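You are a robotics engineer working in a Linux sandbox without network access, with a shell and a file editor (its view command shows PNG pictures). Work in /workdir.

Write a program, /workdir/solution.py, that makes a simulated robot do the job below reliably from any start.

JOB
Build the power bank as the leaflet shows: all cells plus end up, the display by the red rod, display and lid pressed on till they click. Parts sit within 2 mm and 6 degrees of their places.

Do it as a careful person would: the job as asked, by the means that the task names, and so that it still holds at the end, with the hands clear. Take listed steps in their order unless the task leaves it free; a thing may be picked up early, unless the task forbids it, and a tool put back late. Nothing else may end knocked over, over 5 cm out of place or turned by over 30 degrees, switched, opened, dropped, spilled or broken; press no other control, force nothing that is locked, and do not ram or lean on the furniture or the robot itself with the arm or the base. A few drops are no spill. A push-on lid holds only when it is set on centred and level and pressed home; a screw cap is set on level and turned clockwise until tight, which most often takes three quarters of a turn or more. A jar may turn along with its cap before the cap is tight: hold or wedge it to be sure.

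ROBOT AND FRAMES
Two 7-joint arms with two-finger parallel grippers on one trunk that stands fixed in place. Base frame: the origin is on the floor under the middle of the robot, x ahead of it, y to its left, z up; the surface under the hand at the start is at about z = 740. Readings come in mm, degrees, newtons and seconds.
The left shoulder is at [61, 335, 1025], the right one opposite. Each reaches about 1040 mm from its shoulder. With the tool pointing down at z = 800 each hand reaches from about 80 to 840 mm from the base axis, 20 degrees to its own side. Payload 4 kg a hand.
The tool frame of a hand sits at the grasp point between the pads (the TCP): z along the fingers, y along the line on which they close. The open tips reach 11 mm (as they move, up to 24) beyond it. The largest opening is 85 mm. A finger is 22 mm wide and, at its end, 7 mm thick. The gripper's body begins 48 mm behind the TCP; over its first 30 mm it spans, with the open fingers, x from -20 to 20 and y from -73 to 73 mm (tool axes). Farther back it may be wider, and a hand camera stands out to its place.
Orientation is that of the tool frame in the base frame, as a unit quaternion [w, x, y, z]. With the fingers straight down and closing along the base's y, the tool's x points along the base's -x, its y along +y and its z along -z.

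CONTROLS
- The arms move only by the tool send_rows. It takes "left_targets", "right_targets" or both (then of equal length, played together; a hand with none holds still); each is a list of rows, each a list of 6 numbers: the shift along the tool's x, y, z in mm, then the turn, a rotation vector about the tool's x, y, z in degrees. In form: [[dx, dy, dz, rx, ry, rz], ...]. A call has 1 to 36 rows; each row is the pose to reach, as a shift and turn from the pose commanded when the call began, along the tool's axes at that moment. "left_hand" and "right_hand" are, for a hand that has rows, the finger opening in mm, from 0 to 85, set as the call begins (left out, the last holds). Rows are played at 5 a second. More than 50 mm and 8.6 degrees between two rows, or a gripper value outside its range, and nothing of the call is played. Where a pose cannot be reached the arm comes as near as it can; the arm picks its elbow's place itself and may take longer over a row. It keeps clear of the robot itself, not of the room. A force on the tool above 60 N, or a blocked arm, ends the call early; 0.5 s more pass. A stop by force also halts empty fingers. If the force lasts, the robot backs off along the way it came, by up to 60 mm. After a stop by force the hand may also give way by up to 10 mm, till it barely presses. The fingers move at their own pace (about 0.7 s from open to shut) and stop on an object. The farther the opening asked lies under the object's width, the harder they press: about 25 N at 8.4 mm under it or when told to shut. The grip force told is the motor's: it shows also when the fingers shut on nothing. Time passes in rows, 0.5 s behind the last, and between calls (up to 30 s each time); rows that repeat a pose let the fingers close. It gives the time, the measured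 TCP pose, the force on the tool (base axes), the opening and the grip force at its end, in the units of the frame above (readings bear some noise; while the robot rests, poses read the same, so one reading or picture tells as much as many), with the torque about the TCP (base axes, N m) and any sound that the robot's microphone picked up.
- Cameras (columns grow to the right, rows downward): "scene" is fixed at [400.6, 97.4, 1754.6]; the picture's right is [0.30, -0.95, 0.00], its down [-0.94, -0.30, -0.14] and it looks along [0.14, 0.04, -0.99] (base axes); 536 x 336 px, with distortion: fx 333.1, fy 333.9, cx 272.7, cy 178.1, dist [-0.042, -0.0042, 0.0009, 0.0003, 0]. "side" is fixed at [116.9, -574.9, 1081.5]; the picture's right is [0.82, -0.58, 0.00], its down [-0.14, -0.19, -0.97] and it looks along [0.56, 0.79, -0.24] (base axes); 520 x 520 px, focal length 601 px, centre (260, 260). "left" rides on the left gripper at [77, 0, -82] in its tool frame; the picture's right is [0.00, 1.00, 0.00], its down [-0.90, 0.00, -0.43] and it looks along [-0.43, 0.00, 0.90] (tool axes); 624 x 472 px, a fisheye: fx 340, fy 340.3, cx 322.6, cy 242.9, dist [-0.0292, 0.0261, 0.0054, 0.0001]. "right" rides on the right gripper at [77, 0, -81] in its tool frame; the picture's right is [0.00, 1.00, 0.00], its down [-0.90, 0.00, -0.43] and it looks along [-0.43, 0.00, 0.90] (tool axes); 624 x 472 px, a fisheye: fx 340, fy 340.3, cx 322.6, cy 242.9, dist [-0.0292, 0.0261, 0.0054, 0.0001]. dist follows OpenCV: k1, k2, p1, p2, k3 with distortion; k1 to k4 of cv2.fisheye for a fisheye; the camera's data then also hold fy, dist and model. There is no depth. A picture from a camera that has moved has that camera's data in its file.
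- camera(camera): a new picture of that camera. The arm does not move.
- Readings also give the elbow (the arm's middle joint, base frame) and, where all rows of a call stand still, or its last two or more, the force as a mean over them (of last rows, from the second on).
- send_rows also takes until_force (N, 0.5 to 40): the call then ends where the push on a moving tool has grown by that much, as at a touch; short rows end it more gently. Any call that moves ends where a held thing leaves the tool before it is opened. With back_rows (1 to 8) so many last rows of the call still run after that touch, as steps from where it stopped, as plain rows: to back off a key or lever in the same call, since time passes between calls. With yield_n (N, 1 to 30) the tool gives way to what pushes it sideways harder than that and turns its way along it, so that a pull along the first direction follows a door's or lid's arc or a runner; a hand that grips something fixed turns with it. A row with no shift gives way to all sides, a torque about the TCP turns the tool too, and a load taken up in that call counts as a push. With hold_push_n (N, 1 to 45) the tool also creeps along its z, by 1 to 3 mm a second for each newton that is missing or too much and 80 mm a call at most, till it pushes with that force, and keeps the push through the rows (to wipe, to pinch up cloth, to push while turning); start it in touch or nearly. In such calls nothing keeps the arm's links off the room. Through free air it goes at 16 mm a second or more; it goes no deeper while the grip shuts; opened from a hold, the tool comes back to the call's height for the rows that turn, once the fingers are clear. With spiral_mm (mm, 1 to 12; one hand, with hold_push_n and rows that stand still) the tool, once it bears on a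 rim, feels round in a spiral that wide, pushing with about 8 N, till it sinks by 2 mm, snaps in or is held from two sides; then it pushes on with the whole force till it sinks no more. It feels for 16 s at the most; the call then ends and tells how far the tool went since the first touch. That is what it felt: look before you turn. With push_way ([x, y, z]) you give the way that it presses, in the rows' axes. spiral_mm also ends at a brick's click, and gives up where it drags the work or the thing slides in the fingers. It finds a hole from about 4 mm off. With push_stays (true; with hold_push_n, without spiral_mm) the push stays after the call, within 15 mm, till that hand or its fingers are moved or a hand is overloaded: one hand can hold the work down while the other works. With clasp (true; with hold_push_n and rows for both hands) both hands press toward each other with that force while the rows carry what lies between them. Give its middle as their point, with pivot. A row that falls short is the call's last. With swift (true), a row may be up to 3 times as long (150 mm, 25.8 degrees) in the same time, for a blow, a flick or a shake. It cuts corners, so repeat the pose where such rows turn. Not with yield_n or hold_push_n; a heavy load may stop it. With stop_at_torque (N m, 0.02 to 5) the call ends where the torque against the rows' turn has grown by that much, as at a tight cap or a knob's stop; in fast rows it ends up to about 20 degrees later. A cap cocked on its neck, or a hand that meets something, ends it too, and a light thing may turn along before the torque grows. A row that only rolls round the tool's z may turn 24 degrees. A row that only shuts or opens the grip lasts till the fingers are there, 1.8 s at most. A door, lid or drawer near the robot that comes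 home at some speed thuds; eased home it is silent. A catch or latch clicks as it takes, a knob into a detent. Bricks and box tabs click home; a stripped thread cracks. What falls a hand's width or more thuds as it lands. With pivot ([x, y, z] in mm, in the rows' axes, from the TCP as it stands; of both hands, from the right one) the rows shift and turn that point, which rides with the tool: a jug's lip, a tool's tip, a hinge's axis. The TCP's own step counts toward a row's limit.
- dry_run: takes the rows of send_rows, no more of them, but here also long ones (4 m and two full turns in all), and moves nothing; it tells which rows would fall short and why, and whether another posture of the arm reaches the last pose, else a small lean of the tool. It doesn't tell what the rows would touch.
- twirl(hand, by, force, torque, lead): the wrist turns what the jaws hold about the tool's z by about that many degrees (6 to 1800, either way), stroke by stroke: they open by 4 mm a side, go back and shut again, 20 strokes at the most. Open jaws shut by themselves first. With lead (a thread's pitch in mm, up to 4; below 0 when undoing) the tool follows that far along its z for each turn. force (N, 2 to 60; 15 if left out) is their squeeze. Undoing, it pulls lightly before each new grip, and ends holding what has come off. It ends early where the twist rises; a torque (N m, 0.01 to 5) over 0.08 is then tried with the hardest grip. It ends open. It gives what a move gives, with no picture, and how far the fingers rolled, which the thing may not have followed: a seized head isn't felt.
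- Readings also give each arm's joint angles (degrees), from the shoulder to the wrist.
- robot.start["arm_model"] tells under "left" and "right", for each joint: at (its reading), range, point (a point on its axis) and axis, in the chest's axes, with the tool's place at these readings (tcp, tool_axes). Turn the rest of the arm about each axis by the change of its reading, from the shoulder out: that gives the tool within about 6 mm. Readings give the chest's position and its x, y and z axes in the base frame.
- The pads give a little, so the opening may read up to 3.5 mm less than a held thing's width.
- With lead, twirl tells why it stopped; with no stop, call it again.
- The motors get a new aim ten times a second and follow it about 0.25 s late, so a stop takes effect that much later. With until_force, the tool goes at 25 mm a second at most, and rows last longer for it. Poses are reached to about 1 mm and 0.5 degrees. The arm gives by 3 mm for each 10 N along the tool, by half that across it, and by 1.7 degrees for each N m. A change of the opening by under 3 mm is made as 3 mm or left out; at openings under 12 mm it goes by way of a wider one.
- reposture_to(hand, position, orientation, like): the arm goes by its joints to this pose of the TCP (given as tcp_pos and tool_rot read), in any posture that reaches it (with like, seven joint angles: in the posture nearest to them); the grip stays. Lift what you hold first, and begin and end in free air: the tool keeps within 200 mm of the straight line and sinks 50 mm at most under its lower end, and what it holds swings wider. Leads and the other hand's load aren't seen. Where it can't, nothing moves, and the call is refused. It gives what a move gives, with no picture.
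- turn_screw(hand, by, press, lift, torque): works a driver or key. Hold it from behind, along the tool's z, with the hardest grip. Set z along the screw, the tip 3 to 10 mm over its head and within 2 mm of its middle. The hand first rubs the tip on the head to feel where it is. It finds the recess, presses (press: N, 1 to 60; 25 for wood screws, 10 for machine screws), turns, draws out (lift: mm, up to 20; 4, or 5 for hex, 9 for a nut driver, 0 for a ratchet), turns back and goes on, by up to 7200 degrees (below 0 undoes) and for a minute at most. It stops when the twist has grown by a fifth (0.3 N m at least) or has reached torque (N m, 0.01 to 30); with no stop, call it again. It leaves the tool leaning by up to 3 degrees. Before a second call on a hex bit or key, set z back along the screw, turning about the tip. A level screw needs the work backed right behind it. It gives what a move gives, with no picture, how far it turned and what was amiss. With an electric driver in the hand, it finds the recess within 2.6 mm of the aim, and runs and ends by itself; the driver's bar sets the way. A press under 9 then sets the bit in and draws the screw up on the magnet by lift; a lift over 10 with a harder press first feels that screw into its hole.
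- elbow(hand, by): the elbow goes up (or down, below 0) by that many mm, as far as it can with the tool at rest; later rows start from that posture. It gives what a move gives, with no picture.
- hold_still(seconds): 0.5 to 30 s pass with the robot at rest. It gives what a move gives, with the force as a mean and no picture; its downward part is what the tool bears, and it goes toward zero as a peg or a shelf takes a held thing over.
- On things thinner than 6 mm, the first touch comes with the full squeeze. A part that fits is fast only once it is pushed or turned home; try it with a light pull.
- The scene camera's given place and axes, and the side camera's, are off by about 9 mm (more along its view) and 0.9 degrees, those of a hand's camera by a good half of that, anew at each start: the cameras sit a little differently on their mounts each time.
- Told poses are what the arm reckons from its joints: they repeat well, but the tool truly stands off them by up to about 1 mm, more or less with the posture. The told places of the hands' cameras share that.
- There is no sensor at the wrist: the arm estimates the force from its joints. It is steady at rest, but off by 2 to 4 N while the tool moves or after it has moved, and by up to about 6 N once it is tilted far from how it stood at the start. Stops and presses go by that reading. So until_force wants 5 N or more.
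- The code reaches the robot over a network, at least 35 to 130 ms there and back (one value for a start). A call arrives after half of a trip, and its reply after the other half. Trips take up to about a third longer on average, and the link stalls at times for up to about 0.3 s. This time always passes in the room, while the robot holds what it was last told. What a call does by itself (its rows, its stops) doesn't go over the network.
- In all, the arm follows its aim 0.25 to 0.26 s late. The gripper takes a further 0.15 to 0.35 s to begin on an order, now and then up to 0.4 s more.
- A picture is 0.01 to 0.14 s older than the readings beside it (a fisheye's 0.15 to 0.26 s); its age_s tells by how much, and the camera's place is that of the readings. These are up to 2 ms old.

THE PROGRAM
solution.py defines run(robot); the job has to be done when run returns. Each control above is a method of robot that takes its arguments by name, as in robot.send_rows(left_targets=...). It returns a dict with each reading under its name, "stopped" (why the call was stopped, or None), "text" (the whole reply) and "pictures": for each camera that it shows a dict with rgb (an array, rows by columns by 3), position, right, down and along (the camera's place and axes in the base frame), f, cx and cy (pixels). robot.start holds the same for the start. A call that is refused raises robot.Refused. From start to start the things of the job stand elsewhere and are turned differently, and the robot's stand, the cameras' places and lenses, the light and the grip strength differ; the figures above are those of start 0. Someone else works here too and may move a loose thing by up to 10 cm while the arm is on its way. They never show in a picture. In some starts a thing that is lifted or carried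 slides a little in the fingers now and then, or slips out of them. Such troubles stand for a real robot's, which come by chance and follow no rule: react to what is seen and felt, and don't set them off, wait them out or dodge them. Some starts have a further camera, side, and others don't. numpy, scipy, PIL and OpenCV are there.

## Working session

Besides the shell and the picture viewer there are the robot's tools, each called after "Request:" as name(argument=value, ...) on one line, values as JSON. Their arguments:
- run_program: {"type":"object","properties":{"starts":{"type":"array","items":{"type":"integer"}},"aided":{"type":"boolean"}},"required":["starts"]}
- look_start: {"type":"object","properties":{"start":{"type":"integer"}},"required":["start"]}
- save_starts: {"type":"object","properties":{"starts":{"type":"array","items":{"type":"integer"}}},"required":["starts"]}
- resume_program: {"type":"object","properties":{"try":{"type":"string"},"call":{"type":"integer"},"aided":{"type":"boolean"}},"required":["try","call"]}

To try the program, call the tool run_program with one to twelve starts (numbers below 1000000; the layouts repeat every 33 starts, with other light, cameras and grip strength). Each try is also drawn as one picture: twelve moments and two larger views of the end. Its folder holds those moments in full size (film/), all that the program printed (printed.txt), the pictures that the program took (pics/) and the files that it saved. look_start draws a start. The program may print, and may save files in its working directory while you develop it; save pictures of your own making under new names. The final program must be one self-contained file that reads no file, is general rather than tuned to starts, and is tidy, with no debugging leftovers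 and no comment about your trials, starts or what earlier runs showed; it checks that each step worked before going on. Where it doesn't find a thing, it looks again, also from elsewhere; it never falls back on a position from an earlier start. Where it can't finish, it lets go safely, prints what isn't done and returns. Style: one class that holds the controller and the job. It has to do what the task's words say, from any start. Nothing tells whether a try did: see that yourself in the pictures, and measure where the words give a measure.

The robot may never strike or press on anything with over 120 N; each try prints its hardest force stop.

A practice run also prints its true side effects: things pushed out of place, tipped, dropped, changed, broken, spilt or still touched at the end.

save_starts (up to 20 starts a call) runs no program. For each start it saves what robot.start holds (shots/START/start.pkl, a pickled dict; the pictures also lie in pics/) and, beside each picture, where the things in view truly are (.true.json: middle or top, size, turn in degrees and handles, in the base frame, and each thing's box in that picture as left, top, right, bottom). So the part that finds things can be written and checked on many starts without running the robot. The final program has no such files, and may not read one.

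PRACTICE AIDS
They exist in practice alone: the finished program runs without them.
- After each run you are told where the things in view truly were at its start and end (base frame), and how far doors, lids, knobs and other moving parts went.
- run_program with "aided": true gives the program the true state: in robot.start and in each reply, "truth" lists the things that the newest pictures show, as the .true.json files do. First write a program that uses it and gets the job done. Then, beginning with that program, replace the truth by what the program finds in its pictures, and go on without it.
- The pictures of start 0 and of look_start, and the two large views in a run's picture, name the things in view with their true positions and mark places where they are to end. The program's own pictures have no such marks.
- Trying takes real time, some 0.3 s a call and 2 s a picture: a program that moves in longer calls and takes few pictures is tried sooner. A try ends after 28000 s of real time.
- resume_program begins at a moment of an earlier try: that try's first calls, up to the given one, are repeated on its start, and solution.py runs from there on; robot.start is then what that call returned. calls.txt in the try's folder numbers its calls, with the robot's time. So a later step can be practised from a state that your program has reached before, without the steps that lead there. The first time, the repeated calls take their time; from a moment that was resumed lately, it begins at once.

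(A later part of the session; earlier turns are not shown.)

```bash
cd /workdir && cat src/p1b_search.py src/p2_parts.py
```

```text
# ---------------------------------------------------------------- searching from above

def tint(colours):
    """Red and blue against green, as shares of the brightness."""
    return (colours[..., ::2] - colours[..., 1:2]) / (colours.sum(-1, keepdims=True) + 30)


def overhead(views, centre, half, step):
    """The views laid onto the level of centre and blended: edge directions and tint for each cell."""
    xs, ys = (centre[k] + step * np.arange(-int(half[k] / step), int(half[k] / step) + 1) for k in (0, 1))
    grid = np.stack(np.broadcast_arrays(xs[None], ys[:, None], centre[2]), -1)
    total, weights = 0, 0
    for view in views:
        coarse = grid[::4, ::4]
        rays = view.camera[:3, 3] - coarse
        weight = np.clip(rays[..., 2] / norm(rays, axis=-1) - 0.55, 0, 1) ** 2
        weight *= in_sight(view, coarse.reshape(-1, 3)).reshape(weight.shape)
        if not weight.any():
            continue
        weight = cv2.resize(cv2.erode(weight, np.ones((3, 3))), grid.shape[1::-1])[..., None]
        pixels = project(view, apply(inv(view.camera), grid)).astype(np.float32)
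        colours = cv2.remap(cv2.GaussianBlur(view.image, (0, 0), 0.45 * step), pixels, None, cv2.INTER_LINEAR)
        dx, dy = (cv2.Sobel(np.log(colours + 25), cv2.CV_32F, k, 1 - k) / 8 for k in (1, 0))
        direction = np.stack([dx * dx - dy * dy, 2 * dx * dy], -1).sum(2)
        direction /= (dx * dx + dy * dy).sum(2, keepdims=True) + 0.06 ** 2
        total, weights = total + weight * np.dstack([direction, tint(colours)]), weights + weight
    blend = np.zeros((len(ys), len(xs), 4)) + total / (weights + 1e-3)
    return SimpleNamespace(grid=grid, step=step, maps=cv2.GaussianBlur(blend.astype(np.float32), (0, 0), 0.7))


def scan(plan, points, normals, yaws):
    """How well an outline fits the plan's edges at each cell, at its best yaw, and that yaw."""
    size = int(norm(points, axis=1).max() / plan.step) + 2
    padded = np.pad(plan.maps[..., :2], ((size, size), (size, size), (0, 0)))
    best, best_yaw = np.full(plan.grid.shape[:2], -1.0), np.zeros(plan.grid.shape[:2])
    for yaw in yaws:
        turn = frame(yaw=yaw)[:2, :2]
        cells = np.rint(points @ turn.T / plan.step).astype(int) + size
        angles = 2 * (np.arctan2(normals[:, 1], normals[:, 0]) + np.radians(yaw))
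        kernel = np.zeros((2 * size + 1, 2 * size + 1, 2), np.float32)
        np.add.at(kernel, (cells[:, 1], cells[:, 0]), np.c_[np.cos(angles), np.sin(angles)] / len(points))
        score = cv2.matchTemplate(padded, kernel, cv2.TM_CCORR)
        best_yaw[score > best] = yaw
        best = np.maximum(best, score)
    return best, best_yaw


def peaks(plan, score, yaws, count, apart):
    """The best places of a scan that lie apart, as (score, pose)."""
    score, found = score.copy(), []
    for _ in range(count):
        cell = np.unravel_index(score.argmax(), score.shape)
        found.append((score[cell], frame(plan.grid[cell], yaws[cell])))
        cv2.circle(score, (int(cell[1]), int(cell[0])), int(apart / plan.step), -1, -1)
    return found


def colours_at(views, points):
    """Colours of base-frame points in the views that show them."""
    samples = [np.empty((0, 3))]
    for view in views:
        shown = points[in_sight(view, points)]
        columns, rows = np.rint(project(view, apply(inv(view.camera), shown))).astype(int).T
        samples.append(view.image[rows, columns])
    return np.vstack(samples)


def tint_at(views, points):
    samples = colours_at(views, points)
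    return tint(np.median(samples, 0)) if len(samples) else np.zeros(2)


# ---------------------------------------------------------------- the bench, in the jig's frame

TABLE, MAT, CEILING = -16.5, -10.5, 110
SAG = 18
ROD = 65.5
PITCH = 20.8
BORES = PITCH * np.arange(-2.5, 3)

JIG_FRAME = [slab(0, 83, 24.6, 2.5, -10, 0, "t"), slab(0, 73.1, 14.6, 0.2, -5, 0, "h")]
RODS = [disc(x, 1.55, 4, 82, "s") for x in (-ROD, ROD)]
JIG = shape(*JIG_FRAME, *RODS)
RISERS = [(shift(y=110), slab(215, 50, 6.5, 0, MAT, -3.5)), (shift(y=52), slab(215, 50, 6.5, 0, MAT, -3.5))]
GROUND = [(shift(), slab(0, 2000, 2000, 0, -60, TABLE)), (shift(y=55), slab(0, 340, 160, 0, -60, MAT)), *RISERS]
RINGS = [(shift(y=y), disc(x, 13.2, MAT, 0)) for x in (160, 215, 270) for y in (-5, -60)]
RING_BOXES = np.array([apply(pose, box_of(ring)) for pose, ring in RINGS])
MAT_BOXES = np.array([apply(pose, box_of(prism)) + [[-1], [1]] for pose, prism in GROUND[1:]])
SIGN = shift(y=209), slab(0, 40, 9, 0, MAT, 23)
LEAFLET = frame((0, 236, TABLE), roll=-28) @ shift(y=10), slab(-12, 252, 10, 0, 0, 320)
CHARGER = shift(y=98), slab(-525, 150, 45, 0, TABLE, 20)
CABLES = shift(y=-45), slab(-550, 152, 68, 0, TABLE, -11)
SCREENS = [(LEAFLET[0], box_of(LEAFLET[1]))]
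FIXTURES = [
    (shift(), JIG_FRAME[0]), (shift(), slab(0, 71.5, 13.1, 8.5, 0, 4.2)),
    *[(shift(), disc(x, 2.5, 0, 85)) for x in (-ROD, ROD)],
    *RINGS, SIGN, LEAFLET, CHARGER, CABLES]
LOOK_ALIKES = [SIGN, LEAFLET, CHARGER, (shift(), JIG_FRAME[0])]
STACK = shift(), slab(0, 68, 6, 0, -10, 85)

# Regions to search: the spots that the right hand looks at (the left one mirrors them), middle and half size.
ON_MAT = ((100, 135), (300, 135), (300, -75), (100, -75)), (0, 20), (440, 260)
ROUND_MAT = ((100, -250), (340, -250), (500, -130), (500, 90)), (0, -80), (660, 360)


def ground_under(spot, half, things=()):
    """Points all over a foot of that half size, and the height under them of the ground or of low things on it."""
    foot = np.array(list(itertools.product(np.linspace(-1, 1, 29), np.linspace(-1, 1, 9), [0]))) * (*half, 1)
    points, heights = apply(frame((*spot[:2, 3], 0), heading(spot)), foot), np.full(len(foot), TABLE)
    for pose, prism in [*GROUND, *things]:
        above, below = (apply(inv(pose), points + (0, 0, z)) for z in (50, -50))
        tops = (50 - 100 * free_share(above, below, box_of(prism))).round(1)
        heights = np.maximum(heights, tops) if tops.max() < 25 else heights
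    return foot, heights


def settled(spot, half, things):
    """The ways in which a flat foot of that half size can come to rest at a spot, on the things or not, as poses."""
    planes = set()
    for foot, heights in (ground_under(spot, half), ground_under(spot, half, things)):
        planes |= {(height, 0, 0) for height in heights if np.mean(heights == height) > 0.4}
        if np.ptp(heights):
            planes |= {tuple(linprog((1, x, y), -np.c_[np.ones(len(foot)), foot[:, :2]], -heights,
                                     bounds=(None, None)).x.round(3))
                       for x, y in np.array([(0.08, 0), (-0.08, 0), (0, 0.3), (0, -0.3)]) * half}
    return [frame((*spot[:2, 3], z), heading(spot), *np.degrees(np.arctan((-along, across))))
            for z, along, across in planes if np.hypot(along, across) < 0.7]


def solids(obstacles):
    """Packs (pose, prism) pairs into arrays."""
    return SimpleNamespace(
        centres=np.array([apply(pose, box_of(prism).mean(0)) for pose, prism in obstacles]),
        axes=np.array([pose[:3, :3].T for pose, _ in obstacles]),
        cores=np.array([(*(prism.half - prism.radius), (prism.high - prism.low) / 2) for _, prism in obstacles]),
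        radii=np.array([prism.radius for _, prism in obstacles]))


def clearance(pose, boxes, packed):
    """Least gap between boxes that ride with the pose and the solids, by separating axes."""
    own = np.broadcast_to(pose[:3, :3].T, packed.axes.shape)
    crossed = np.cross(packed.axes[:, :, None], own[:, None]).reshape(-1, 9, 3) + (0, 0, 1e-6)
    axes = np.concatenate([packed.axes, own, crossed / norm(crossed, axis=2, keepdims=True)], 1)
    shares = np.abs(axes @ packed.axes.transpose(0, 2, 1))
    theirs = (shares * packed.cores[:, None]).sum(2) + packed.radii[:, None] * norm(shares[..., :2], axis=2)
    ours = np.abs(axes @ pose[:3, :3]) @ (boxes[:, 1] - boxes[:, 0]).T / 2
    apart = np.abs(axes @ apply(pose, boxes.mean(1)).T - axes @ packed.centres[..., None])
    return (apart - ours - theirs[..., None]).max(1).min()


GROUND_SOLIDS = solids(GROUND)


# ---------------------------------------------------------------- the parts

def rod_holes(z):
    return [disc(x, 2.1, 0, z, "h") for x in (-ROD, ROD)]


def resting(body, pitch=0, roll=0):
    """A way to lie: the part's pose over the middle of its foot, and the foot's half size."""
    turn = frame(pitch=pitch, roll=roll) @ shift(z=-body.high / 2)
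    spans = np.abs(turn[:3, :3]) @ (*body.half, body.high / 2)
    foot = np.maximum(spans[:2] - (0.3, 0.95 if abs(pitch) == 90 else 0) * np.array(body.radius), 0.5)
    return SimpleNamespace(pose=shift(z=spans[2]) @ turn, foot=foot, upright=not (pitch or roll))


def grip_of(width, tip, span, length, offsets=(0,), pose=shift(), tilts=(0, 15, 30, 45, 60), max_tilt=30):
    """A way to take a part by two faces that are width apart and 2 * length long.

    tip is the usual height of the finger tips on the part and span the heights that they may have;
    pose places the grip, offsets move it along the faces and tilts lean the hand; max_tilt is
    the most that the hand may lean while it fits the part, below 0 for a grip that only moves it.
    """
    return SimpleNamespace(width=width, tip=tip, span=span, length=length, offsets=offsets,
                           pose=pose, tilts=tilts, max_tilt=max_tilt)


def kind_of(name, prisms, colour, grips, lying=(), directed=False, mottle=0.11):
    """A kind of part: colour is its tint and mottle how far it may look off that,
    lying its other ways to lie; directed if its ends differ."""
    body = prisms[0]
    return SimpleNamespace(
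        name=name, model=shape(*prisms), body=body, colour=np.array(colour), mottle=mottle, grips=grips,
        directed=directed, round=body.half[0] == body.radius, repeating=any(prism.x == BORES[0] for prism in prisms),
        solids=[body] + [prism for prism in prisms[1:] if "o" in prism.edges or not prism.edges],
        rests=[resting(body, *angles) for angles in ((), *lying)])


def end_grip(width, tip, span):
    """A grip from beyond an end of a long part, to draw it out of a tight spot."""
    return grip_of(width, tip, span, 62, (-56, 56), tilts=(0, 30, 45, 60), max_tilt=-1)


NEUTRAL = (-0.02, -0.03)
ALONG = (0, -18, 18, -36, 36)
SPRING_BOARD = kind_of(
    "spring board", [slab(0, 70, 11, 7.4, 0, 1.6, "t"), *rod_holes(1.6), *[disc(x, 6.4, 0, 1.6, "h") for x in BORES],
                     slab(0, 58.4, 6.4, 6.4, 1.6, 5.2)],
    (-0.25, -0.21), [grip_of(22, -3.5, (-5.8, -2), 60, ALONG),
                     grip_of(12.6, 1.8, (1.8, 2), 60, (0, -PITCH, PITCH), tilts=(0,))], mottle=0.17)
GREY_HOLDER = kind_of(
    "grey holder", [slab(0, 70.5, 12, 7.6, 0, 18, "tbs"), *rod_holes(18), *[disc(x, 9.5, 0, 18, "h") for x in BORES]],
    NEUTRAL, [grip_of(24, 5, (2, 11), 60, ALONG), end_grip(24, 9, (2, 13))])
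CELL = kind_of(
    "cell", [disc(0, 9.1, 0, 65), disc(0, 9.05, 1, 64, "tbs"), disc(0, 7.4, 0, 65, "h"), disc(0, 3.3, 0, 65, "h")],
    (0.12, 0.22), [grip_of(18.2, 35, (20, 55), 0),
                   grip_of(18.2, 26, (20, 55), 0, (-3, 3), tilts=(45, 60, 90, 135), max_tilt=-1),
                   *[grip_of(width, tip, (-9, 9), 32, offsets, frame((0, 0, 32.5), 0, pitch) @ frame(yaw=yaw), (0,), -1)
                     for width, tip, offsets, yaw in ((18.2, -3, range(-27, 28, 9), 0), (65, -2, (0, -6, 6), 90))
                     for pitch in (90, -90)]],
    [(90, 0), (0, 180)], mottle=0.09)
WHITE_HOLDER = kind_of(
    "white holder", [slab(0, 70.5, 12, 7.55, 0, 12, "tbs"), *rod_holes(12), *[disc(x, 4.5, 0, 12, "h") for x in BORES]],
    NEUTRAL, [grip_of(24, 2.5, (2, 7), 60, ALONG), end_grip(24, 2.5, (2, 7))])
CONTROL_BOARD = kind_of(
    "control board", [slab(0, 70, 11, 7.4, 0, 1.6, "t"), *rod_holes(1.6),
                      *[slab(x, 7.4, 3.7, 0.2, 1.6, 13.3, "to") for x in (-44, -22)],
                      slab(12, 4.5, 4.5, 0.2, 1.6, 5.2, "to"), slab(42, 13, 5.9, 0.2, 1.6, 5.1, "tbo")],
    (-0.11, 0.2), [grip_of(7.4, 3.8, (2.8, 8), 17, (0, -11, 11), shift(x=-33))], directed=True)
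DISPLAY = kind_of(
    "display", [slab(0, 15, 8, 0.3, 0, 8, "bs"), slab(0, 14.25, 7.15, 0.2, 0, 8, "h"),
                slab(-1.2, 10.75, 4.65, 0.2, 0, 8, "h"), slab(10.4, 1, 1.85, 0.2, 0, 8, "h"),
                *[slab(x, 1.85, 2.65, 0.2, 0, 8, "h") for x in (-8.25, -3.65, 0.9, 5.5)]],
    (-0.04, 0), [grip_of(16, 2.2, (2, 4.5), 14, (0, -8, 8), max_tilt=15),
                 grip_of(30, 2, (2, 4.5), 6, (0, -5, 5), frame(yaw=90), max_tilt=-1)], directed=True)
BUTTON = kind_of(
    "button", [disc(0, 6, 1.5, 10.5, "tso"), disc(0, 7.3, 0, 1.5, "b")],
    (0.26, -0.2), [grip_of(12, 2.8, (2, 6), 0, (0, -6, 6), max_tilt=15),
                   grip_of(12, -3.5, (-4, 7.5), 0, (-2.5, 2.5), tilts=(45,), max_tilt=-1),
                   grip_of(10.5, -4, (-6, 0), 0, (0, -6, 6), frame((0, 0, 5.25), roll=90), (0,), -1)], [(96, 0)])
SLEEVE = kind_of(
    "sleeve", [slab(0, 73, 14.6, 10, 0, 88, "tbs"), slab(0, 71.5, 13.1, 8.5, 0, 88, "h")],
    (-0.07, -0.06), [grip_of(29.2, 63, (40, 75), 60, ALONG), end_grip(29.2, 63, (40, 75))], [(0, 90)])
LID = kind_of(
    "lid", [slab(0, 73, 14.55, 10.2, 6.5, 9, "tbo"), *[slab(x, 8, 4.2, 0.2, 0, 9, "h") for x in (-44, -22)],
            disc(12, 6.8, 0, 9, "h"), slab(42, 15.8, 8.6, 0.2, 0, 9, "h")],
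    NEUTRAL, [grip_of(29, 4.5, (2, 4.5), 60, ALONG[:3], max_tilt=0),
              grip_of(29, 2, (2, 5), 60, ALONG, max_tilt=-1), end_grip(29, 2, (2, 5))], directed=True)


def step_of(kind, x, z, entry, touch, on=None, aside=55, drop=0, clicks=False):
    """A step of the leaflet: the part's seat in the jig, the height at which it first meets the stack,
    where on it the finger tips may press, the part that it is aligned with, how far beside the stack
    it is checked and how far above its seat it is let go."""
    return SimpleNamespace(kind=kind, pose=shift(x, 0, z), entry=entry, touch=touch, on=on, aside=aside,
                           drop=drop, clicks=clicks)


STEPS = [
    step_of(SPRING_BOARD, 0, 4.2, 84, shift(z=5.2), drop=5),
    step_of(GREY_HOLDER, 0, 5.9, 84, shift(z=18)),
    *[step_of(CELL, x, 8.8, 24, frame((0, 0, 65), 90), on=GREY_HOLDER) for x in BORES],
    step_of(WHITE_HOLDER, 0, 64, 84, shift(z=12)),
    step_of(CONTROL_BOARD, 0, 75.7, 84, shift(-33, 0, 13.3)),
    step_of(DISPLAY, 42, 81.3, 85, shift(z=8), on=CONTROL_BOARD, aside=44, drop=0.7, clicks=True),
    step_of(BUTTON, 12, 80.7, 85, None, on=CONTROL_BOARD, aside=44),
    step_of(SLEEVE, 0, 0, 86, shift(-7, -16, 88), on=WHITE_HOLDER),
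    step_of(LID, 0, 82, 90, shift(-7, 0, 9), on=SLEEVE, aside=44, drop=2, clicks=True)]
KINDS = {step.kind.name: step.kind for step in STEPS}
NUDGES = ((0, -0.9), (0, 0.9), (-1, 0), (1, 0))
```

```bash
cd /workdir && cat src/p2b_find.py src/p2c_hold.py src/dev_base.py src/dev_log.py src/dev_slip.py src/dev_r.py; cat tools/b.sh
```

```text
# ---------------------------------------------------------------- recognising parts

def nearest_views(views, point, count=3):
    showing = [view for view in views if in_sight(view, point[None], SCREENS)[0]]
    return sorted(showing, key=lambda view: norm(view.camera[:3, 3] - point))[:count]


def off_tint(tints, colour):
    """How far tints are from a colour, which glare may have paled."""
    share = np.clip(tints @ colour / (colour @ colour), 0.55, 1)
    return norm(tints - share[..., None] * colour, axis=-1)


def off_colour(views, kind, pose):
    inside = itertools.product(*[np.linspace(low, high, count + 2)[1:-1]
                                 for low, high, count in zip(*box_of(kind.body), (15, 5, 3))])
    return off_tint(tint_at(views, apply(pose, list(inside))), kind.colour)


def shades(view, points):
    """Brightness at a grid of base-frame points."""
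    pixels = project(view, apply(inv(view.camera), points)).astype(np.float32)
    return cv2.remap(view.image, pixels, None, cv2.INTER_LINEAR).sum(-1)


def cell_reversed(views, pose, blockers):
    """Whether the nearest view of an end has a cell the other way round: only the plus end has a button."""
    face = np.array([(r * np.cos(angle), r * np.sin(angle), 1)
                     for r in (1.2, 2.4, 3.2, 4, 4.8) for angle in np.arange(16) * np.pi / 8])
    for view in views:
        eye = apply(inv(pose), view.camera[:3, 3])
        end = 65 * (eye[2] > 32)
        points = apply(pose, face * (1, 1, end))
        seen = in_sight(view, points, [(shift(), MAT_BOXES), *blockers])
        if abs(eye[2] - 32.5) - 32.5 > 0.4 * norm(eye - (0, 0, end)) and seen.mean() > 0.5:
            shade = shades(view, points[None, seen])[0]
            pattern = shade - face[seen] @ np.linalg.lstsq(face[seen], shade, rcond=None)[0]
            return (pattern.std() > 0.06 * shade.mean()) != (end > 0)
    return False


def display_reversed(views, pose):
    """Whether the battery sign on the display's face fits the views better the other way round."""
    grid = np.stack([*np.meshgrid(np.linspace(-16, 16, 129), np.linspace(-7, 7, 57)), np.full((57, 129), 8)], -1)
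    marks = [(1, prism) for prism in DISPLAY.model.prisms[2:]] + [(-1, slab(-1.2, 9.9, 3.8, 0, 0, 8))]
    sign = sum(weight * (np.abs(grid[..., :2] - (prism.x, 0)) < prism.half).all(-1) for weight, prism in marks)
    sign = cv2.GaussianBlur(sign.astype(np.float32), (0, 0), 2)[5:-5, 12:-12]
    forward, backward = (sum(cv2.matchTemplate(shades(view, apply(pose, grid)), way, cv2.TM_CCOEFF_NORMED).max()
                             for view in views) for way in (sign, sign[:, ::-1].copy()))
    return backward > forward


def looks_reversed(views, kind, pose, blockers):
    """Whether a part whose outline tells nothing of its ends lies the other way round."""
    views = nearest_views(views, apply(pose, box_of(kind.body).mean(0)), len(views))
    if kind is CELL:
        return cell_reversed(views, pose, blockers)
    return kind is DISPLAY and display_reversed(views[:3], pose)


def examine(views, kind, rest, spot, things, blockers=SCREENS, earlier=()):
    """The part that rests about at a spot among the things, tried at each turn that may look alike."""
    axes = np.abs(rest.pose[:3, :3].T)
    stubby = kind is BUTTON and not rest.upright
    hops = [axes @ (1.5, 0, 0), axes @ (0, 1.5, 0)] + [(PITCH, 0, 0)] * kind.repeating

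    def best_of(grounds):
        fits = [fit(views, kind.model, ground @ rest.pose,
                    np.r_[axes @ (3, 3, 1.2), axes @ (4, 1.5, 3)] if lean(ground) > 0.5 else
                    np.r_[axes @ (3, 3, 0.4), axes @ (0.5, 0.3, 12 if stubby else 3)],
                    (6, 4, 3, 3, 2, 2), blockers) for ground in grounds]
        return improved(max(fits, key=lambda found: found.score), views, kind.model, hops, blockers)

    turns = range(0, 360, 30 if stubby and not earlier else 180 if kind.directed else 360)
    grounds = [ground for turn in turns for ground in settled(spot @ frame(yaw=turn), rest.foot, things)]
    best = best_of(grounds + [spot] * bool(earlier or lean(spot) > 0.5))
    seen_in = [*views, *earlier]
    if looks_reversed(seen_in, kind, best.pose, blockers):
        pose = best.pose @ (frame((0, 0, 65), roll=180) if kind is CELL else frame(yaw=180))
        rest = min(kind.rests, key=lambda other: abs(other.pose[2, 2] - pose[2, 2]))
        best = best_of([pose @ inv(rest.pose)])
    stain = off_colour(views, kind, best.pose)
    return SimpleNamespace(kind=kind, rest=rest, spot=best.pose @ inv(rest.pose), pose=best.pose, views=seen_in,
                           score=best.score, stain=stain, shows=best.score > 0.38 and stain < kind.mottle)


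def placed(kind, rest, spot):
    return SimpleNamespace(kind=kind, rest=rest, spot=spot, pose=spot @ rest.pose, views=[], score=1)


def on_look_alike(spot):
    """Whether a spot lies on a fixture whose edges can pass for a part's."""
    column = np.array([((-3, -3, TABLE), (3, 3, 15))])
    return clearance(shift(*spot[:2, 3]), column, solids(LOOK_ALIKES)) < 0


def search(views, kind, rest, centre, half, things, raised):
    """Places in a region at which the views may show a part, each with its merit; if raised, on top of things."""
    points, tangents, _ = visible_edges(kind.model, apply(inv(rest.pose), (0, 0, 1e4)))
    points, tangents = apply(rest.pose, points), tangents @ rest.pose[:3, :3].T
    level = np.median(points[:, 2])
    keep = (np.abs(points[:, 2] - level) < 4) & (np.abs(tangents[:, 2]) < 0.5)
    length = np.ptp(points[:, 0])
    yaws = [0] if kind.round and rest.upright else range(0, 180, int(550 / max(length, 50)))
    found = []
    for floor in (MAT + 9, MAT + 18) if raised else (MAT, MAT + 7 if length > 100 and level < 5 else TABLE):
        plan = overhead(views, (*centre, floor - 1 + level), half, 2 if length > 100 else 1.5)
        score, best_yaw = scan(plan, points[keep, :2], tangents[keep][:, [1, 0]] * (1, -1), yaws)
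        if norm(kind.colour) > 0.15 and kind is not CELL:
            score -= 2 * np.clip(off_tint(cv2.blur(plan.maps[..., 2:], (5, 5)), kind.colour) - 0.07, 0, 0.1)
        for strength, spot in peaks(plan, score, best_yaw, 14 if kind is CELL else 4, 12 + length / 5):
            near = nearest_views(views, spot[:3, 3])
            if strength > 0.15 and near and not on_look_alike(spot):
                part = examine(near, kind, rest, spot, things)
                part.merit = part.score + strength - 3 * max(0, part.stain - 0.07)
                found += [part] if part.shows and not overlap(part, [STACK]) else []
    return found


def purple_share(views, grid):
    """For each point of a grid, the share of the views in which it has a cell's colour."""
    votes, count = 0, 0
    for view in views:
        purple = cv2.morphologyEx(np.uint8(off_tint(tint(view.image), CELL.colour) < 0.09),
                                  cv2.MORPH_CLOSE, np.ones((7, 7)))
        floor = grid[:, :, :1]
        seen = in_sight(view, floor.reshape(-1, 3), SCREENS).reshape(floor.shape[:3])
        seen &= norm(floor - view.camera[:3, 3], axis=-1) < 480
        pixels = project(view, apply(inv(view.camera), grid))
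        shown = map_coordinates(purple, np.moveaxis(pixels[..., ::-1], -1, 0), float, order=0, cval=-1)
        seen = seen & (shown >= 0)
        votes, count = votes + seen * shown, count + seen
    return votes / np.maximum(count, 2.5)


def search_slanted(views, centre, half, things, cells):
    """Cells at any slant, other than the known ones, where several views agree on their colour."""
    origin, step = np.r_[np.subtract(centre, half), TABLE], 4
    grid = origin + step * np.moveaxis(np.indices((half[0] // 2, half[1] // 2, 24)), 0, -1)
    share = purple_share(views, grid)
    for cell in cells:
        share[(np.abs(apply(inv(cell.pose), grid) - (0, 0, 32.5)) < (13, 13, 45)).all(-1)] = 0
    blobs, count = label(share > 0.6)
    share = gaussian_filter(share ** 2, 1)
    slants = [frame(yaw=yaw, pitch=pitch) for pitch in range(6, 91, 7) for yaw in range(0, 360, 10)]
    axes = np.array([slant[:3, 2] for slant in slants])[:, None] * np.linspace(-28, 28, 7)[:, None]
    found = []
    for middles in (grid[blobs == number] for number in range(1, count + 1)):
        if len(middles) > 60:
            lines = middles[::len(middles) // 400 + 1, None, None] + axes
            strength = map_coordinates(share, np.moveaxis(lines - origin, -1, 0) / step, order=1).mean(-1)
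            middle, slant = np.unravel_index((strength * (lines[:, :, 0, 2] < 20)).argmax(), strength.shape)
            guess = shift(*lines[middle, slant, 3]) @ slants[slant] @ shift(z=-32.5)
            near = nearest_views(views, lines[middle, slant, 3], 4)
            pose = max((fit(near, CELL.model, guess @ shift(z=z), (5, 5, 5, 8, 8, 0.1), (8, 6, 4, 3, 2, 2), SCREENS,
                            pivot=(0, 0, 32.5)) for z in (-6, 0, 6)), key=lambda other: other.score).pose
            rest = CELL.rests[int(lean(pose) > 45)]
            part = examine(near, CELL, rest, pose @ inv(rest.pose), things)
            part.merit = part.score + strength[middle, slant]
            found += [part] if part.shows and part.score > 0.5 else []
    return found


def bodies(part):
    return [(part.pose, prism) for prism in part.kind.solids]


def corners_of(pose, box):
    return apply(pose, list(itertools.product(*box.T)))


def top_of(part):
    return max(corners_of(part.pose, box_of(prism))[:, 2].max() for prism in part.kind.solids)


def overlap(part, things):
    """Whether a finding claims the room of one of the things."""
    core = box_of(part.kind.body) + [[1], [-1]] * np.array([3, 3, -3])
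    return clearance(part.pose, core[None], solids(things)) < -2


# ---------------------------------------------------------------- ways to hold a part

PAD = np.array(list(itertools.product(np.arange(-11, 11.1, 0.5), [0], np.arange(-30, 0.1, 0.5))))


@functools.cache
def holds(name, final):
    """The ways to hold the kind of part of that name by its outside, best first; if final, only those that can fit it.

    tool is the tool's pose on the part while it is carried, approach its pose as the fingers shut
    and lead the pose from which it comes; twin turns the part into a pose that looks the same.
    """
    kind, ways = KINDS[name], []
    for number, grip in enumerate(kind.grips):
        rolls = (0,) if final else (0, -4, 4, -8, 8, -14, 14)
        for offset, tilt in itertools.product(grip.offsets, range(-135, 136, 15)):
            if abs(tilt) not in grip.tilts or (final and abs(tilt) > grip.max_tilt):
                continue
            height = grip.tip + 11 * abs(np.sin(np.radians(tilt)))
            pad = apply(pointing((offset, 0, height), 0, tilt), PAD)
            lowest = pad[np.abs(pad[:, 0]) < grip.length + 0.3, 2].min(initial=np.inf)
            fingers = pointing((0, 0, 0), 0, tilt) @ shift(z=-tip_length(grip.width))
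            for roll, opening in itertools.product(rolls, (grip.width + 14, grip.width + 8)):
                rise = max(0, grip.span[0] - grip.tip + (opening / 2 + 7) * abs(np.sin(np.radians(roll))))
                cost = ((tilt / 22) ** 2 + max(tilt, 0) / 10 + abs(offset) / 9 + abs(roll) * 1.2 + number
                        + (opening < grip.width + 10))
                for yaw in range(0, 360, 15 if kind.round else 180) if lowest + rise <= grip.span[1] else ():
                    tips = grip.pose @ frame(yaw=yaw * kind.directed) @ shift(offset, 0, height + rise)
                    approach = tips @ frame(roll=roll) @ fingers
                    ways.append(SimpleNamespace(
                        name=(number, offset, tilt, yaw * kind.directed), cost=cost, width=grip.width,
                        opening=opening, roll=roll, drop=max(0, 0.8 - grip.tip), swings=False,
                        tool=tips @ frame(roll=roll / 2 * (kind.body.high < 30)) @ fingers,
                        approach=approach, lead=approach, twin=frame(yaw=0 if kind.directed else yaw)))
    return sorted(ways, key=lambda way: way.cost)


def wall_holds():
    """The ways to pinch a lying sleeve's upper wall through an open end.

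    The hand comes in on a slant, and the sleeve swings into line with the fingers as it is lifted.
    """
    ways = []
    for slant, offset, yaw, end in itertools.product((40, 45, 50), (0, -25, 25), (0, 180), (0, 180)):
        wall, fingers = shift(offset, 13.85, 80), pointing((0, 0, -5), yaw) @ shift(z=-tip_length(8))
        approach = wall @ frame(roll=-slant) @ fingers
        ways.append(SimpleNamespace(
            name=(slant, offset, yaw), cost=slant / 5 + abs(offset) / 9, width=1.5, opening=22, roll=0, drop=0,
            swings=True, tool=wall @ fingers, approach=approach, lead=shift(z=22) @ approach,
            twin=frame((0, 0, 44), pitch=end) @ shift(z=-44)))
    return ways


def shoves(part, turn):
    """The ways to set the shut fingers behind a part that is to be pushed at a turn to its spot's x."""
    ahead = inv(part.rest.pose) @ frame(yaw=turn)
    for prism, yaw, tilt in itertools.product(part.kind.solids, range(0, 360, 90), (0, -20, 20, -40, 40)):
        corners = corners_of(inv(ahead), box_of(prism))
        top = corners[:, 2].max()
        if top > 5:
            tips = corners[:, 0].min() - 17, corners[:, 1].mean(), np.clip(top - 9, 2.8, 5) + abs(tilt) / 5
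            tool = ahead @ pointing(tips, yaw, tilt) @ shift(z=-tip_length(0))
            yield SimpleNamespace(cost=20 + abs(tilt) / 10 + 3 * (yaw % 180 == 0), width=0, opening=0,
                                  approach=tool, lead=tool, twin=shift())


def release_pose(part, hold):
    """The pose in which to let go of a part, so that it comes to rest as it is placed."""
    return shift(z=hold.drop) @ part.pose if part.rest.upright else part.pose @ hold.twin


def without(parts, part):
    return [other for other in parts if other is not part]


def cheapest(plans):
    return min(filter(None, plans), key=lambda plan: plan.cost, default=None)


import pickle, time
np.set_printoptions(precision=2, suppress=True, linewidth=200)
NAMES = {'green spring board': 'spring board', 'tall grey cell holder': 'grey holder', 'purple cell': 'cell', 'white cell holder': 'white holder',
         'blue control board': 'control board', 'charge display': 'display', 'orange button': 'button', 'aluminium sleeve': 'sleeve', 'black port lid': 'lid', 'black end cap': 'cap'}
LOG = open('log.txt', 'w')
def log(*a): LOG.write(" ".join(map(str, a)) + "\n"); LOG.flush()
import warnings; warnings.filterwarnings("ignore", "Gimbal")
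def show(p): return np.r_[p[:3, 3], Rotation.from_matrix(p[:3, :3]).as_euler('ZYX', degrees=True)]
FORCE = False
_fit = fit
def fit(views, model, guess, spread, *a, **k):
    f = _fit(views, model, guess, spread, *a, **k)
    if Dev.verbose and k.get('start') is None:
        name = next((s.kind.name for s in STEPS if s.kind.model is model), 'jig')
        log('    fit', name, 'sc %.2f' % f.score, 'n', sum(len(m.points) for m in f.matches), 'pose', show(f.pose), 'd', to_row(inv(guess) @ f.pose))
    return f
class Dev(PowerBankBuilder):
    n = 0; verbose = False; calls = 0; metas = []
    def look(s):
        v = super().look(); d = {k: x for k, x in vars(v).items() if k != 'image'}
        d.update(hand=s.hand, load=s.load and (s.load.kind.name, s.load.pose), built=len(s.built), opening=s.opening, origin=s.arm.origin, mount=s.arm.mount)
        d['image'] = s.robot.last; pickle.dump(d, open(f'v{s.n:02d}.pkl', 'wb')); v.n = s.n; s.n += 1
        log('  view', v.n, 't %.0f' % s.reading['clock'])
        if s.robot.truth is not None and Dev.verbose: s.note_truth()
        return v
    def note_truth(s):
        back = inv(s.arm.origin)
        for t in s.robot.truth:
            if t['name'] in NAMES:
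                c = apply(back, t['centre']); k = NAMES[t['name']]
                if not any(o[0] == k and norm(np.subtract(o[1], t['centre'])) < 1.5 for o in s.metas):
                    s.metas.append((k, t['centre'])); log('      T', k, c, t['yaw'] + 90, t['tilt'])
    def play(s, path, **o):
        try: return super().play(path, **o)
        finally:
            r = s.reading; h = s.hand; e = to_row(inv(path[-1]) @ s.tool)
            if r['stopped'] or 'until_force' in o or r.get('heard') or len(path) < 3 or norm(e[:3]) > 1.2:
                log('  mv', h[0], 'call', s.robot.n, 't %.0f' % r['clock'], show(s.tool)[:4], 'e', e[:3], o.get('until_force', ''), 'STOP' if r['stopped'] else '', r['stopped'] if r['stopped'] and 'until_force' not in o else '', 'F', r[h + '_wrist_force'], 'o', r[h + '_opening'], r.get('heard') or '', 'load', s.load and show(s.tool @ s.load.pose))
    def take_stock(s, *a, **k):
        Dev.verbose = False; t = time.process_time(); super().take_stock(*a, **k); Dev.verbose = True
        log('STOCK %.0fs' % (time.process_time() - t))
        for p in s.loose if len(a[0]) > 1 else s.loose[-1:]: log('   ', p.kind.name, p.rest.upright, show(p.pose), 'sc %.2f st %.2f m %.2f' % (getattr(p, 'score', 0), getattr(p, 'stain', 0), getattr(p, 'merit', 0)))
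    def calibrate(s, views):
        super().calibrate(views); log('CAL', s.hand, show(s.arm.origin), to_row(inv(MOUNT) @ s.arm.mount))
        for v in views:
            d = pickle.load(open(f'v{v.n:02d}.pkl', 'rb')); d.update(tool=v.tool, camera=v.camera, origin=s.arm.origin, mount=s.arm.mount); pickle.dump(d, open(f'v{v.n:02d}.pkl', 'wb'))
    def choose(s, step):
        t = time.process_time(); p = super().choose(step)
        log('PLAN', len(s.built), step.kind.name, 'call', s.robot.n, p and (('SHOVE', p.part.kind.name, p.hand, p.push, show(p.part.pose @ p.hold.approach)) if p.push is not None else (p.part.kind.name, p.hand, p.hold.name, p.hold.roll, 'cost %.1f' % p.cost, ('detour', show(p.goal)) if p.moved else 'direct')), '%.0fs' % (time.process_time() - t)); return p
    def refit_load(s, *a, **k):
        old = s.load.pose; ok = super().refit_load(*a, **k); log('  HAND', s.load.kind.name, to_row(inv(old) @ s.load.pose), '' if ok else 'UNSEEN'); return ok
    def review(s, p):
        ok = super().review(p); log('  REVIEW', p.kind.name, ok, show(p.pose), 'sc %.2f st %.2f' % (getattr(p, 'score', 0), getattr(p, 'stain', 0))); return ok
    def travel(s, goal, **k):
        if s.load: log('  HIGH', s.load.kind.name)
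        super().travel(goal, **k)
    def regain_posture(s):
        log('SHORT', s.reading['text'][:600]); super().regain_posture()
    def lower(s, *a):
        ok = super().lower(*a); log('  LOWER', a[0].kind.name, a[2:], ok); return ok
    def seen_seated(s, step):
        ok = super().seen_seated(step); log('  SEATED', step.kind.name, ok); return ok and not (FORCE and step.touch is not None)
    def felt_seated(s, step):
        ok = super().felt_seated(step); log('  FELT', step.kind.name, ok); return ok or (FORCE and not step.clicks)
class Tap:
    def __init__(s, robot): s.r = robot; s.n = 0; s.start = robot.start; s.Refused = robot.Refused; s.truth = None
    def __getattr__(s, name):
        def call(**k):
            s.n += 1; out = getattr(s.r, name)(**k)
            if name == 'camera': s.last = out['pictures'][k['camera']]['rgb']; s.truth = out.get('truth')
            elif name != 'send_rows' and out.get('heard'): log('  HEARD', name, out['heard'])
            return out
        return call
_print = print
def print(*a): log('PRINT', *a)
def run(robot):
    try: Dev(Tap(robot)).build()
    except Exception:
        import traceback; log(traceback.format_exc()); _print(traceback.format_exc().splitlines()[-1][:150])
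class Slip(Dev):
    armed = False; done = set()
    def fit_in(s, step, goal):
        k = len(s.built)
        s.armed = k not in s.done and s.rng.random() < (P_CELL if step.kind is CELL else P_OTHER); s.done.add(k)
        try: super().fit_in(step, goal)
        finally: s.armed = False
    def move(s, *goals, step=45, grip=None):
        if not (s.armed and s.load): return super().move(*goals, step=step, grip=grip)
        s.armed = False; path = s.route(goals, step); cut = int(s.rng.integers(0, len(path)))
        for first in range(0, cut, 24): s.play(path[first:min(cut, first + 24)])
        name = s.load.kind.name; z = (s.tool @ s.load.pose)[2, 3]; s.load = None
        s.play(path[cut:cut + 6], **{s.hand + '_hand': min(85, s.opening + 12)})
        s.play([s.arm.aim] * 8)
        back = inv(s.arm.origin); at = s.tool[:2, 3]
        T = [(apply(back, t['centre']).round(), t['yaw'] + 90, t['tilt']) for c in ('scene', s.hand) for t in s.robot.r.camera(camera=c).get('truth') or [] if NAMES.get(t['name']) == name]
        log('TESTSLIP', name, 'call', s.robot.n, at.round(), 'z%.0f' % z, sorted(T, key=lambda t: norm(t[0][:2] - at))[:1])
        raise RuntimeError(f'the {name} was let fall')
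P_CELL, P_OTHER = 0.5, 0.7
def run(robot):
    s = Slip(Tap(robot)); s.rng = np.random.default_rng(int(abs(robot.start['left_tcp_pos'][0]) * 10))
    try: s.build()
    except Exception:
        import traceback; log(traceback.format_exc()); _print(traceback.format_exc().splitlines()[-1][:150])
class Res(Dev):
    def setup(s, origins, hand):
        for h, o in origins.items(): s.rebase(h, frame(o[:3], o[3]))
        for h, m in MOUNTS.items(): s.arms[h].mount = MOUNT @ from_row(np.array(m))
        s.hand = hand
# notable lines of a batch: b.sh 036
for d in /workdir/runs/$1_start*; do echo "== $(basename $d) plans $(grep -c ^PLAN $d/log.txt) detours $(grep -c detour $d/log.txt)"; grep -E "^(PRINT|  HIGH|TESTSLIP|PLAN.*SHOVE|Traceback|[A-Za-z]*Error)|LOWER.*False|SEATED.*False|FELT.*False|UNSEEN|REVIEW.*False|SHORT|thud|HEARD" $d/log.txt | sed 's/np.float64//;s/STOP stopped in row.*measured one//' | cut -c1-${2:-150} | uniq -c | head -${3:-14}; done
```

```bash
cd /workdir/runs/041_start432 && grep -n "^PLAN 1[0-9]" log.txt; tail -45 log.txt | cut -c1-260; ls | grep -v "^v[0-9]" | head -20; ls film | head -20
```

```text
1334:PLAN 10 display call 918 ('display', 'right', (0, 0, 0, 0), 0, 'cost 0.5', 'direct') 0s
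1377:PLAN 10 display call 963 ('display', 'left', (0, 0, 0, 0), 0, 'cost 0.0', 'direct') 0s
1413:PLAN 11 button call 990 ('button', 'right', (0, 0, 0, 0), 0, 'cost 0.5', 'direct') 0s
1451:PLAN 11 button call 1035 ('button', 'right', (0, 0, 0, 0), 0, 'cost 0.5', 'direct') 0s
1490:PLAN 12 sleeve call 1061 ('sleeve', 'left', (0, 0, 0, 0), 0, 'cost 0.5', 'direct') 0s
1535:PLAN 13 lid call 1088 ('lid', 'left', (0, 0, 0, 0), 0, 'cost 0.0', 'direct') 0s
1568:PLAN 13 lid call 1132 ('lid', 'left', (0, 0, 0, 0), 0, 'cost 0.5', 'direct') 0s
  view 252 t 1930
  mv r call 1121 t 1936 [121.96  92.31 201.71 119.59] e [-0.57 -1.77  0.73]    F [-1.3, 0.6, 1.0] o 85.1  load None
  view 253 t 1938
  view 254 t 1941
  view 255 t 1945
  view 256 t 1948
STOCK 9s
    lid True [-298.89  -76.    -10.44 -133.19   -0.03   -0.34] sc 0.74 st 0.01 m 1.24
PLAN 13 lid call 1132 ('lid', 'left', (0, 0, 0, 0), 0, 'cost 0.5', 'direct') 0s
  view 257 t 1964
    fit lid sc 0.79 n 437 pose [-298.53  -75.84  -10.53 -133.13   -0.01    0.  ] d [-0.37  0.15 -0.03  0.   -0.01  0.06]
    fit lid sc 0.56 n 437 pose [-298.51  -75.81  -10.59   46.86   -0.02   -0.01] d [ 0.4  -0.14 -0.09 -0.01 -0.02  0.05]
    fit lid sc 0.79 n 437 pose [-298.56  -75.8   -10.5  -133.13   -0.02   -0.33] d [-0.37  0.1  -0.06  0.    0.    0.06]
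  REVIEW lid True [-298.53  -75.84  -10.53 -133.13   -0.01    0.  ] sc 0.79 st 0.01
  mv l call 1138 t 1971 [-298.83  -75.87   32.82   46.85] e [-0.24 -0.2  -0.11] 9   F [0.4, 0.8, 0.8] o 43.1  load None
  view 258 t 1972
    fit lid sc 0.79 n 436 pose [-298.31  -75.91  -10.69 -133.23   -0.25   -0.01] d [-0.09  0.21 -0.16 -0.01 -0.24 -0.09]
  mv l call 1141 t 1974 [-298.93  -75.47   17.62   46.85] e [-0.01 -0.54  0.18] 9   F [1.0, -0.7, 1.5] o 43.1  load None
  mv l call 1142 t 1975 [-298.73  -75.47   18.22   46.85] e [ 0.12 -0.4  -0.42]    F [1.3, -0.6, -0.2] o 29.3  load None
  mv l call 1143 t 1976 [-298.73  -75.47   18.22   46.85] e [ 0.12 -0.4  -0.42]    F [1.3, -0.6, -0.3] o 29.3  load None
  view 259 t 1978
      T lid [-298.93  -75.17   -4.98] 226.0 0
    fit lid sc 0.74 n 395 pose [-298.79  -75.2   -10.92 -133.74   -0.23   -0.3 ] d [-0.38 -0.03 -0.4   0.08 -0.04 -0.48]
  HAND lid [-0.38 -0.03 -0.4   0.08 -0.04 -0.48] 
  view 260 t 1990
      T lid [  0.05 -43.01 106.02] 0.0 0
    fit lid sc 0.80 n 395 pose [ -0.2  -43.19 100.96   0.08   0.27   0.18] d [ 0.06  0.03 -0.02  0.05 -0.02  0.06]
    fit lid sc 0.63 n 397 pose [ -0.42 -43.2   99.93   0.06   1.51   0.13] d [-0.16  0.03  1.45  0.    1.22  0.05]
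    fit lid sc 0.60 n 396 pose [ -0.37 -43.22  99.41   0.08   1.05   0.13] d [-0.13  0.01  3.42 -0.01  0.76  0.07]
    fit lid sc 0.59 n 395 pose [ -0.27 -43.25  98.72   0.12   0.45   0.1 ] d [-0.03 -0.01  5.24 -0.03  0.16  0.11]
    fit lid sc 0.32 n 400 pose [ -0.92 -43.22  94.63   0.17   3.94   0.11] d [-0.68  0.01  3.65 -0.03  3.65  0.15]
    fit lid sc 0.24 n 402 pose [ -0.16 -43.12  89.06  -0.16   2.31   0.14] d [ 0.1   0.11  0.58  0.01  2.02 -0.17]
  HAND lid [ 0.06  0.03 -0.02  0.05 -0.02  0.06] 
    fit jig sc 0.92 n 51 pose [ 0.25 -0.02  0.03  0.04  0.    0.  ] d [ 0.25 -0.02  0.03  0.    0.    0.04]
    fit sleeve sc 0.77 n 348 pose [ 0.23  0.41 -0.25 -0.35  0.09 -0.19] d [-0.01  0.43 -0.28 -0.19  0.09 -0.38]
  mv l call 1152 t 1995 [   0.83    0.29  112.82 -179.97] e [-0.24 -0.47 -1.41] 6 STOP  F [0.0, -0.8, 2.6] o 29.3  load [ 0.52  0.24 83.66 -0.39  0.19  0.05]
  LOWER lid (np.float64(-1.0),) True
  mv l call 1153 t 1996 [   0.63    0.39  113.82 -179.97] e [0.2 0.1 0.2]    F [0.3, -0.6, 1.5] o 29.3  load [ 0.32  0.34 84.66 -0.39  0.19  0.05]
  mv l call 1154 t 1997 [   0.53    0.39  113.82 -179.97] e [0.3 0.1 0.2]    F [0.3, -0.4, 1.6] o 39.1  load None
  mv l call 1156 t 2000 [  -0.07    1.29  164.02 -179.97] e [0.55 1.1  0.15]    F [1.4, -1.8, 0.9] o 39.1  load None
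  mv l call 1158 t 2006 [ -7.07   0.58 134.52   0.03] e [-0.07 -0.58 -0.3 ]    F [1.1, -0.6, -1.0] o 0.0  load None
  mv l call 1159 t 2008 [ -6.77   0.08 119.72   0.03] e [ 0.23 -0.08  0.5 ] 9   F [-0.7, -0.1, 0.7] o 0.0  load None
  mv l call 1160 t 2012 [ -6.47   1.18 117.02   0.11] e [  0.53  -1.18 -29.8 ] 22 STOP  F [-1.5, -0.3, 2.8] o 0.0 snap load None
  mv l call 1161 t 2013 [ -6.77   0.18 166.22   0.03] e [-0.3   1.    0.79]    F [0.0, -1.0, -1.5] o 0.0  load None
  FELT lid True
calls.txt
film
film.png
log.txt
pics
printed.txt
solution.py
00_0s.png
01_57s.png
02_139s.png
03_219s.png
04_338s.png
05_529s.png
06_807s.png
07_1038s.png
08_1244s.png
09_1509s.png
10_1743s.png
11_2017s.png
```

```bash
cd /workdir/runs; cat /tmp/pr.py; python3 /tmp/pr.py 039 040 041 | cut -c1-220
```

```text
import re,glob,sys
def nums(s): return [float(x) for x in re.findall(r'-?\d+\.?\d*',s)]
for d in sorted(g for p in sys.argv[1:] for g in glob.glob(p+'_start*')):
    L=open(d+'/log.txt').read().splitlines();out=[];cur=None
    for i,l in enumerate(L):
        if l.startswith('PLAN'): cur=l.split()[2]
        if cur in('lid','display') and l.startswith('  mv'):
            if re.search(r'\] (22|24) ',l): out.append(f"{cur[0]}{nums(l.split('[')[1])[2]:.1f}{'*' if 'snap' in l else ''}")
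            elif re.search(r'\] [68] ',l) and 'load [' in l and nums(l.split('load [')[1])[2]>70: p=nums(l.split('load [')[1]);out.append(f"({p[0]:.1f},{p[1]:.1f},{p[2]:.1f}{'S' if 'STOP' in l else ''}{'*' if 'snap' in l else ''})")
    if out: print(d[9:],*out)
363 (42.7,0.0,82.7) d113.1* (-0.1,-0.0,83.1) l115.3*
364 (42.4,0.8,82.9) d113.1* (-0.2,0.1,82.9) l115.2*
365 (41.9,0.1,81.0) d113.4* (0.0,0.5,83.8) l115.8*
366 (42.3,1.2,83.2) d113.3* (-0.0,-0.8,83.1) l115.3*
369 (41.7,-0.2,82.8) d113.4* (0.1,0.2,83.7) l115.5*
370 (42.5,0.4,82.8) d113.4* (0.0,0.8,83.3) l116.7 l115.5*
371 (41.8,0.1,82.3) d113.4* (0.3,0.8,83.2) l115.7*
372 (43.0,-0.4,82.3) d112.8* (1.2,0.2,82.5) l114.8*
373 (42.1,-0.1,82.6) d113.3* (0.2,0.3,83.4) l115.5*
375 (41.9,0.3,82.8) d113.1* (0.9,0.3,82.8) l115.0*
376 (41.8,-0.2,82.7) d113.4* (0.2,0.2,83.2) l115.2*
400 (42.4,-0.5,80.5) d113.7* (0.3,0.3,83.1) l115.5*
418 (42.7,0.5,82.7) d113.5* (0.7,0.4,83.0) l115.4*
420 (42.5,0.7,82.5) d113.5* (0.7,0.5,82.7) l116.5 l115.2*
422 (41.8,0.2,82.3) d113.2* (0.5,0.5,83.0) l115.2*
423 (42.9,0.2,81.1) d113.6* (0.3,0.9,83.1) l115.6*
424 (42.6,-0.1,82.8) d113.5* (0.8,0.7,83.3) l115.5*
425 (42.4,1.2,82.9) d113.3* (0.2,0.3,83.4) l115.5*
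426 (42.1,-0.4,82.8) d113.4* (0.2,0.7,83.7) l115.3*
427 (42.0,-0.4,82.6) d113.7* (0.3,0.1,83.4) l115.5*
428 (42.5,0.2,82.8) d113.9* (-0.6,1.1,83.9) l116.7 l116.5 l115.5*
432 (42.8,0.3,83.0S) d113.5* (0.5,0.2,83.7S) l117.0*
444 (41.5,-0.3,82.4) d113.5*
450 (41.2,0.2,82.5) d112.9* (0.0,0.6,82.7) l115.2*
453 (42.3,0.8,82.7S) d113.1* (0.2,0.2,82.9) l115.0*
```

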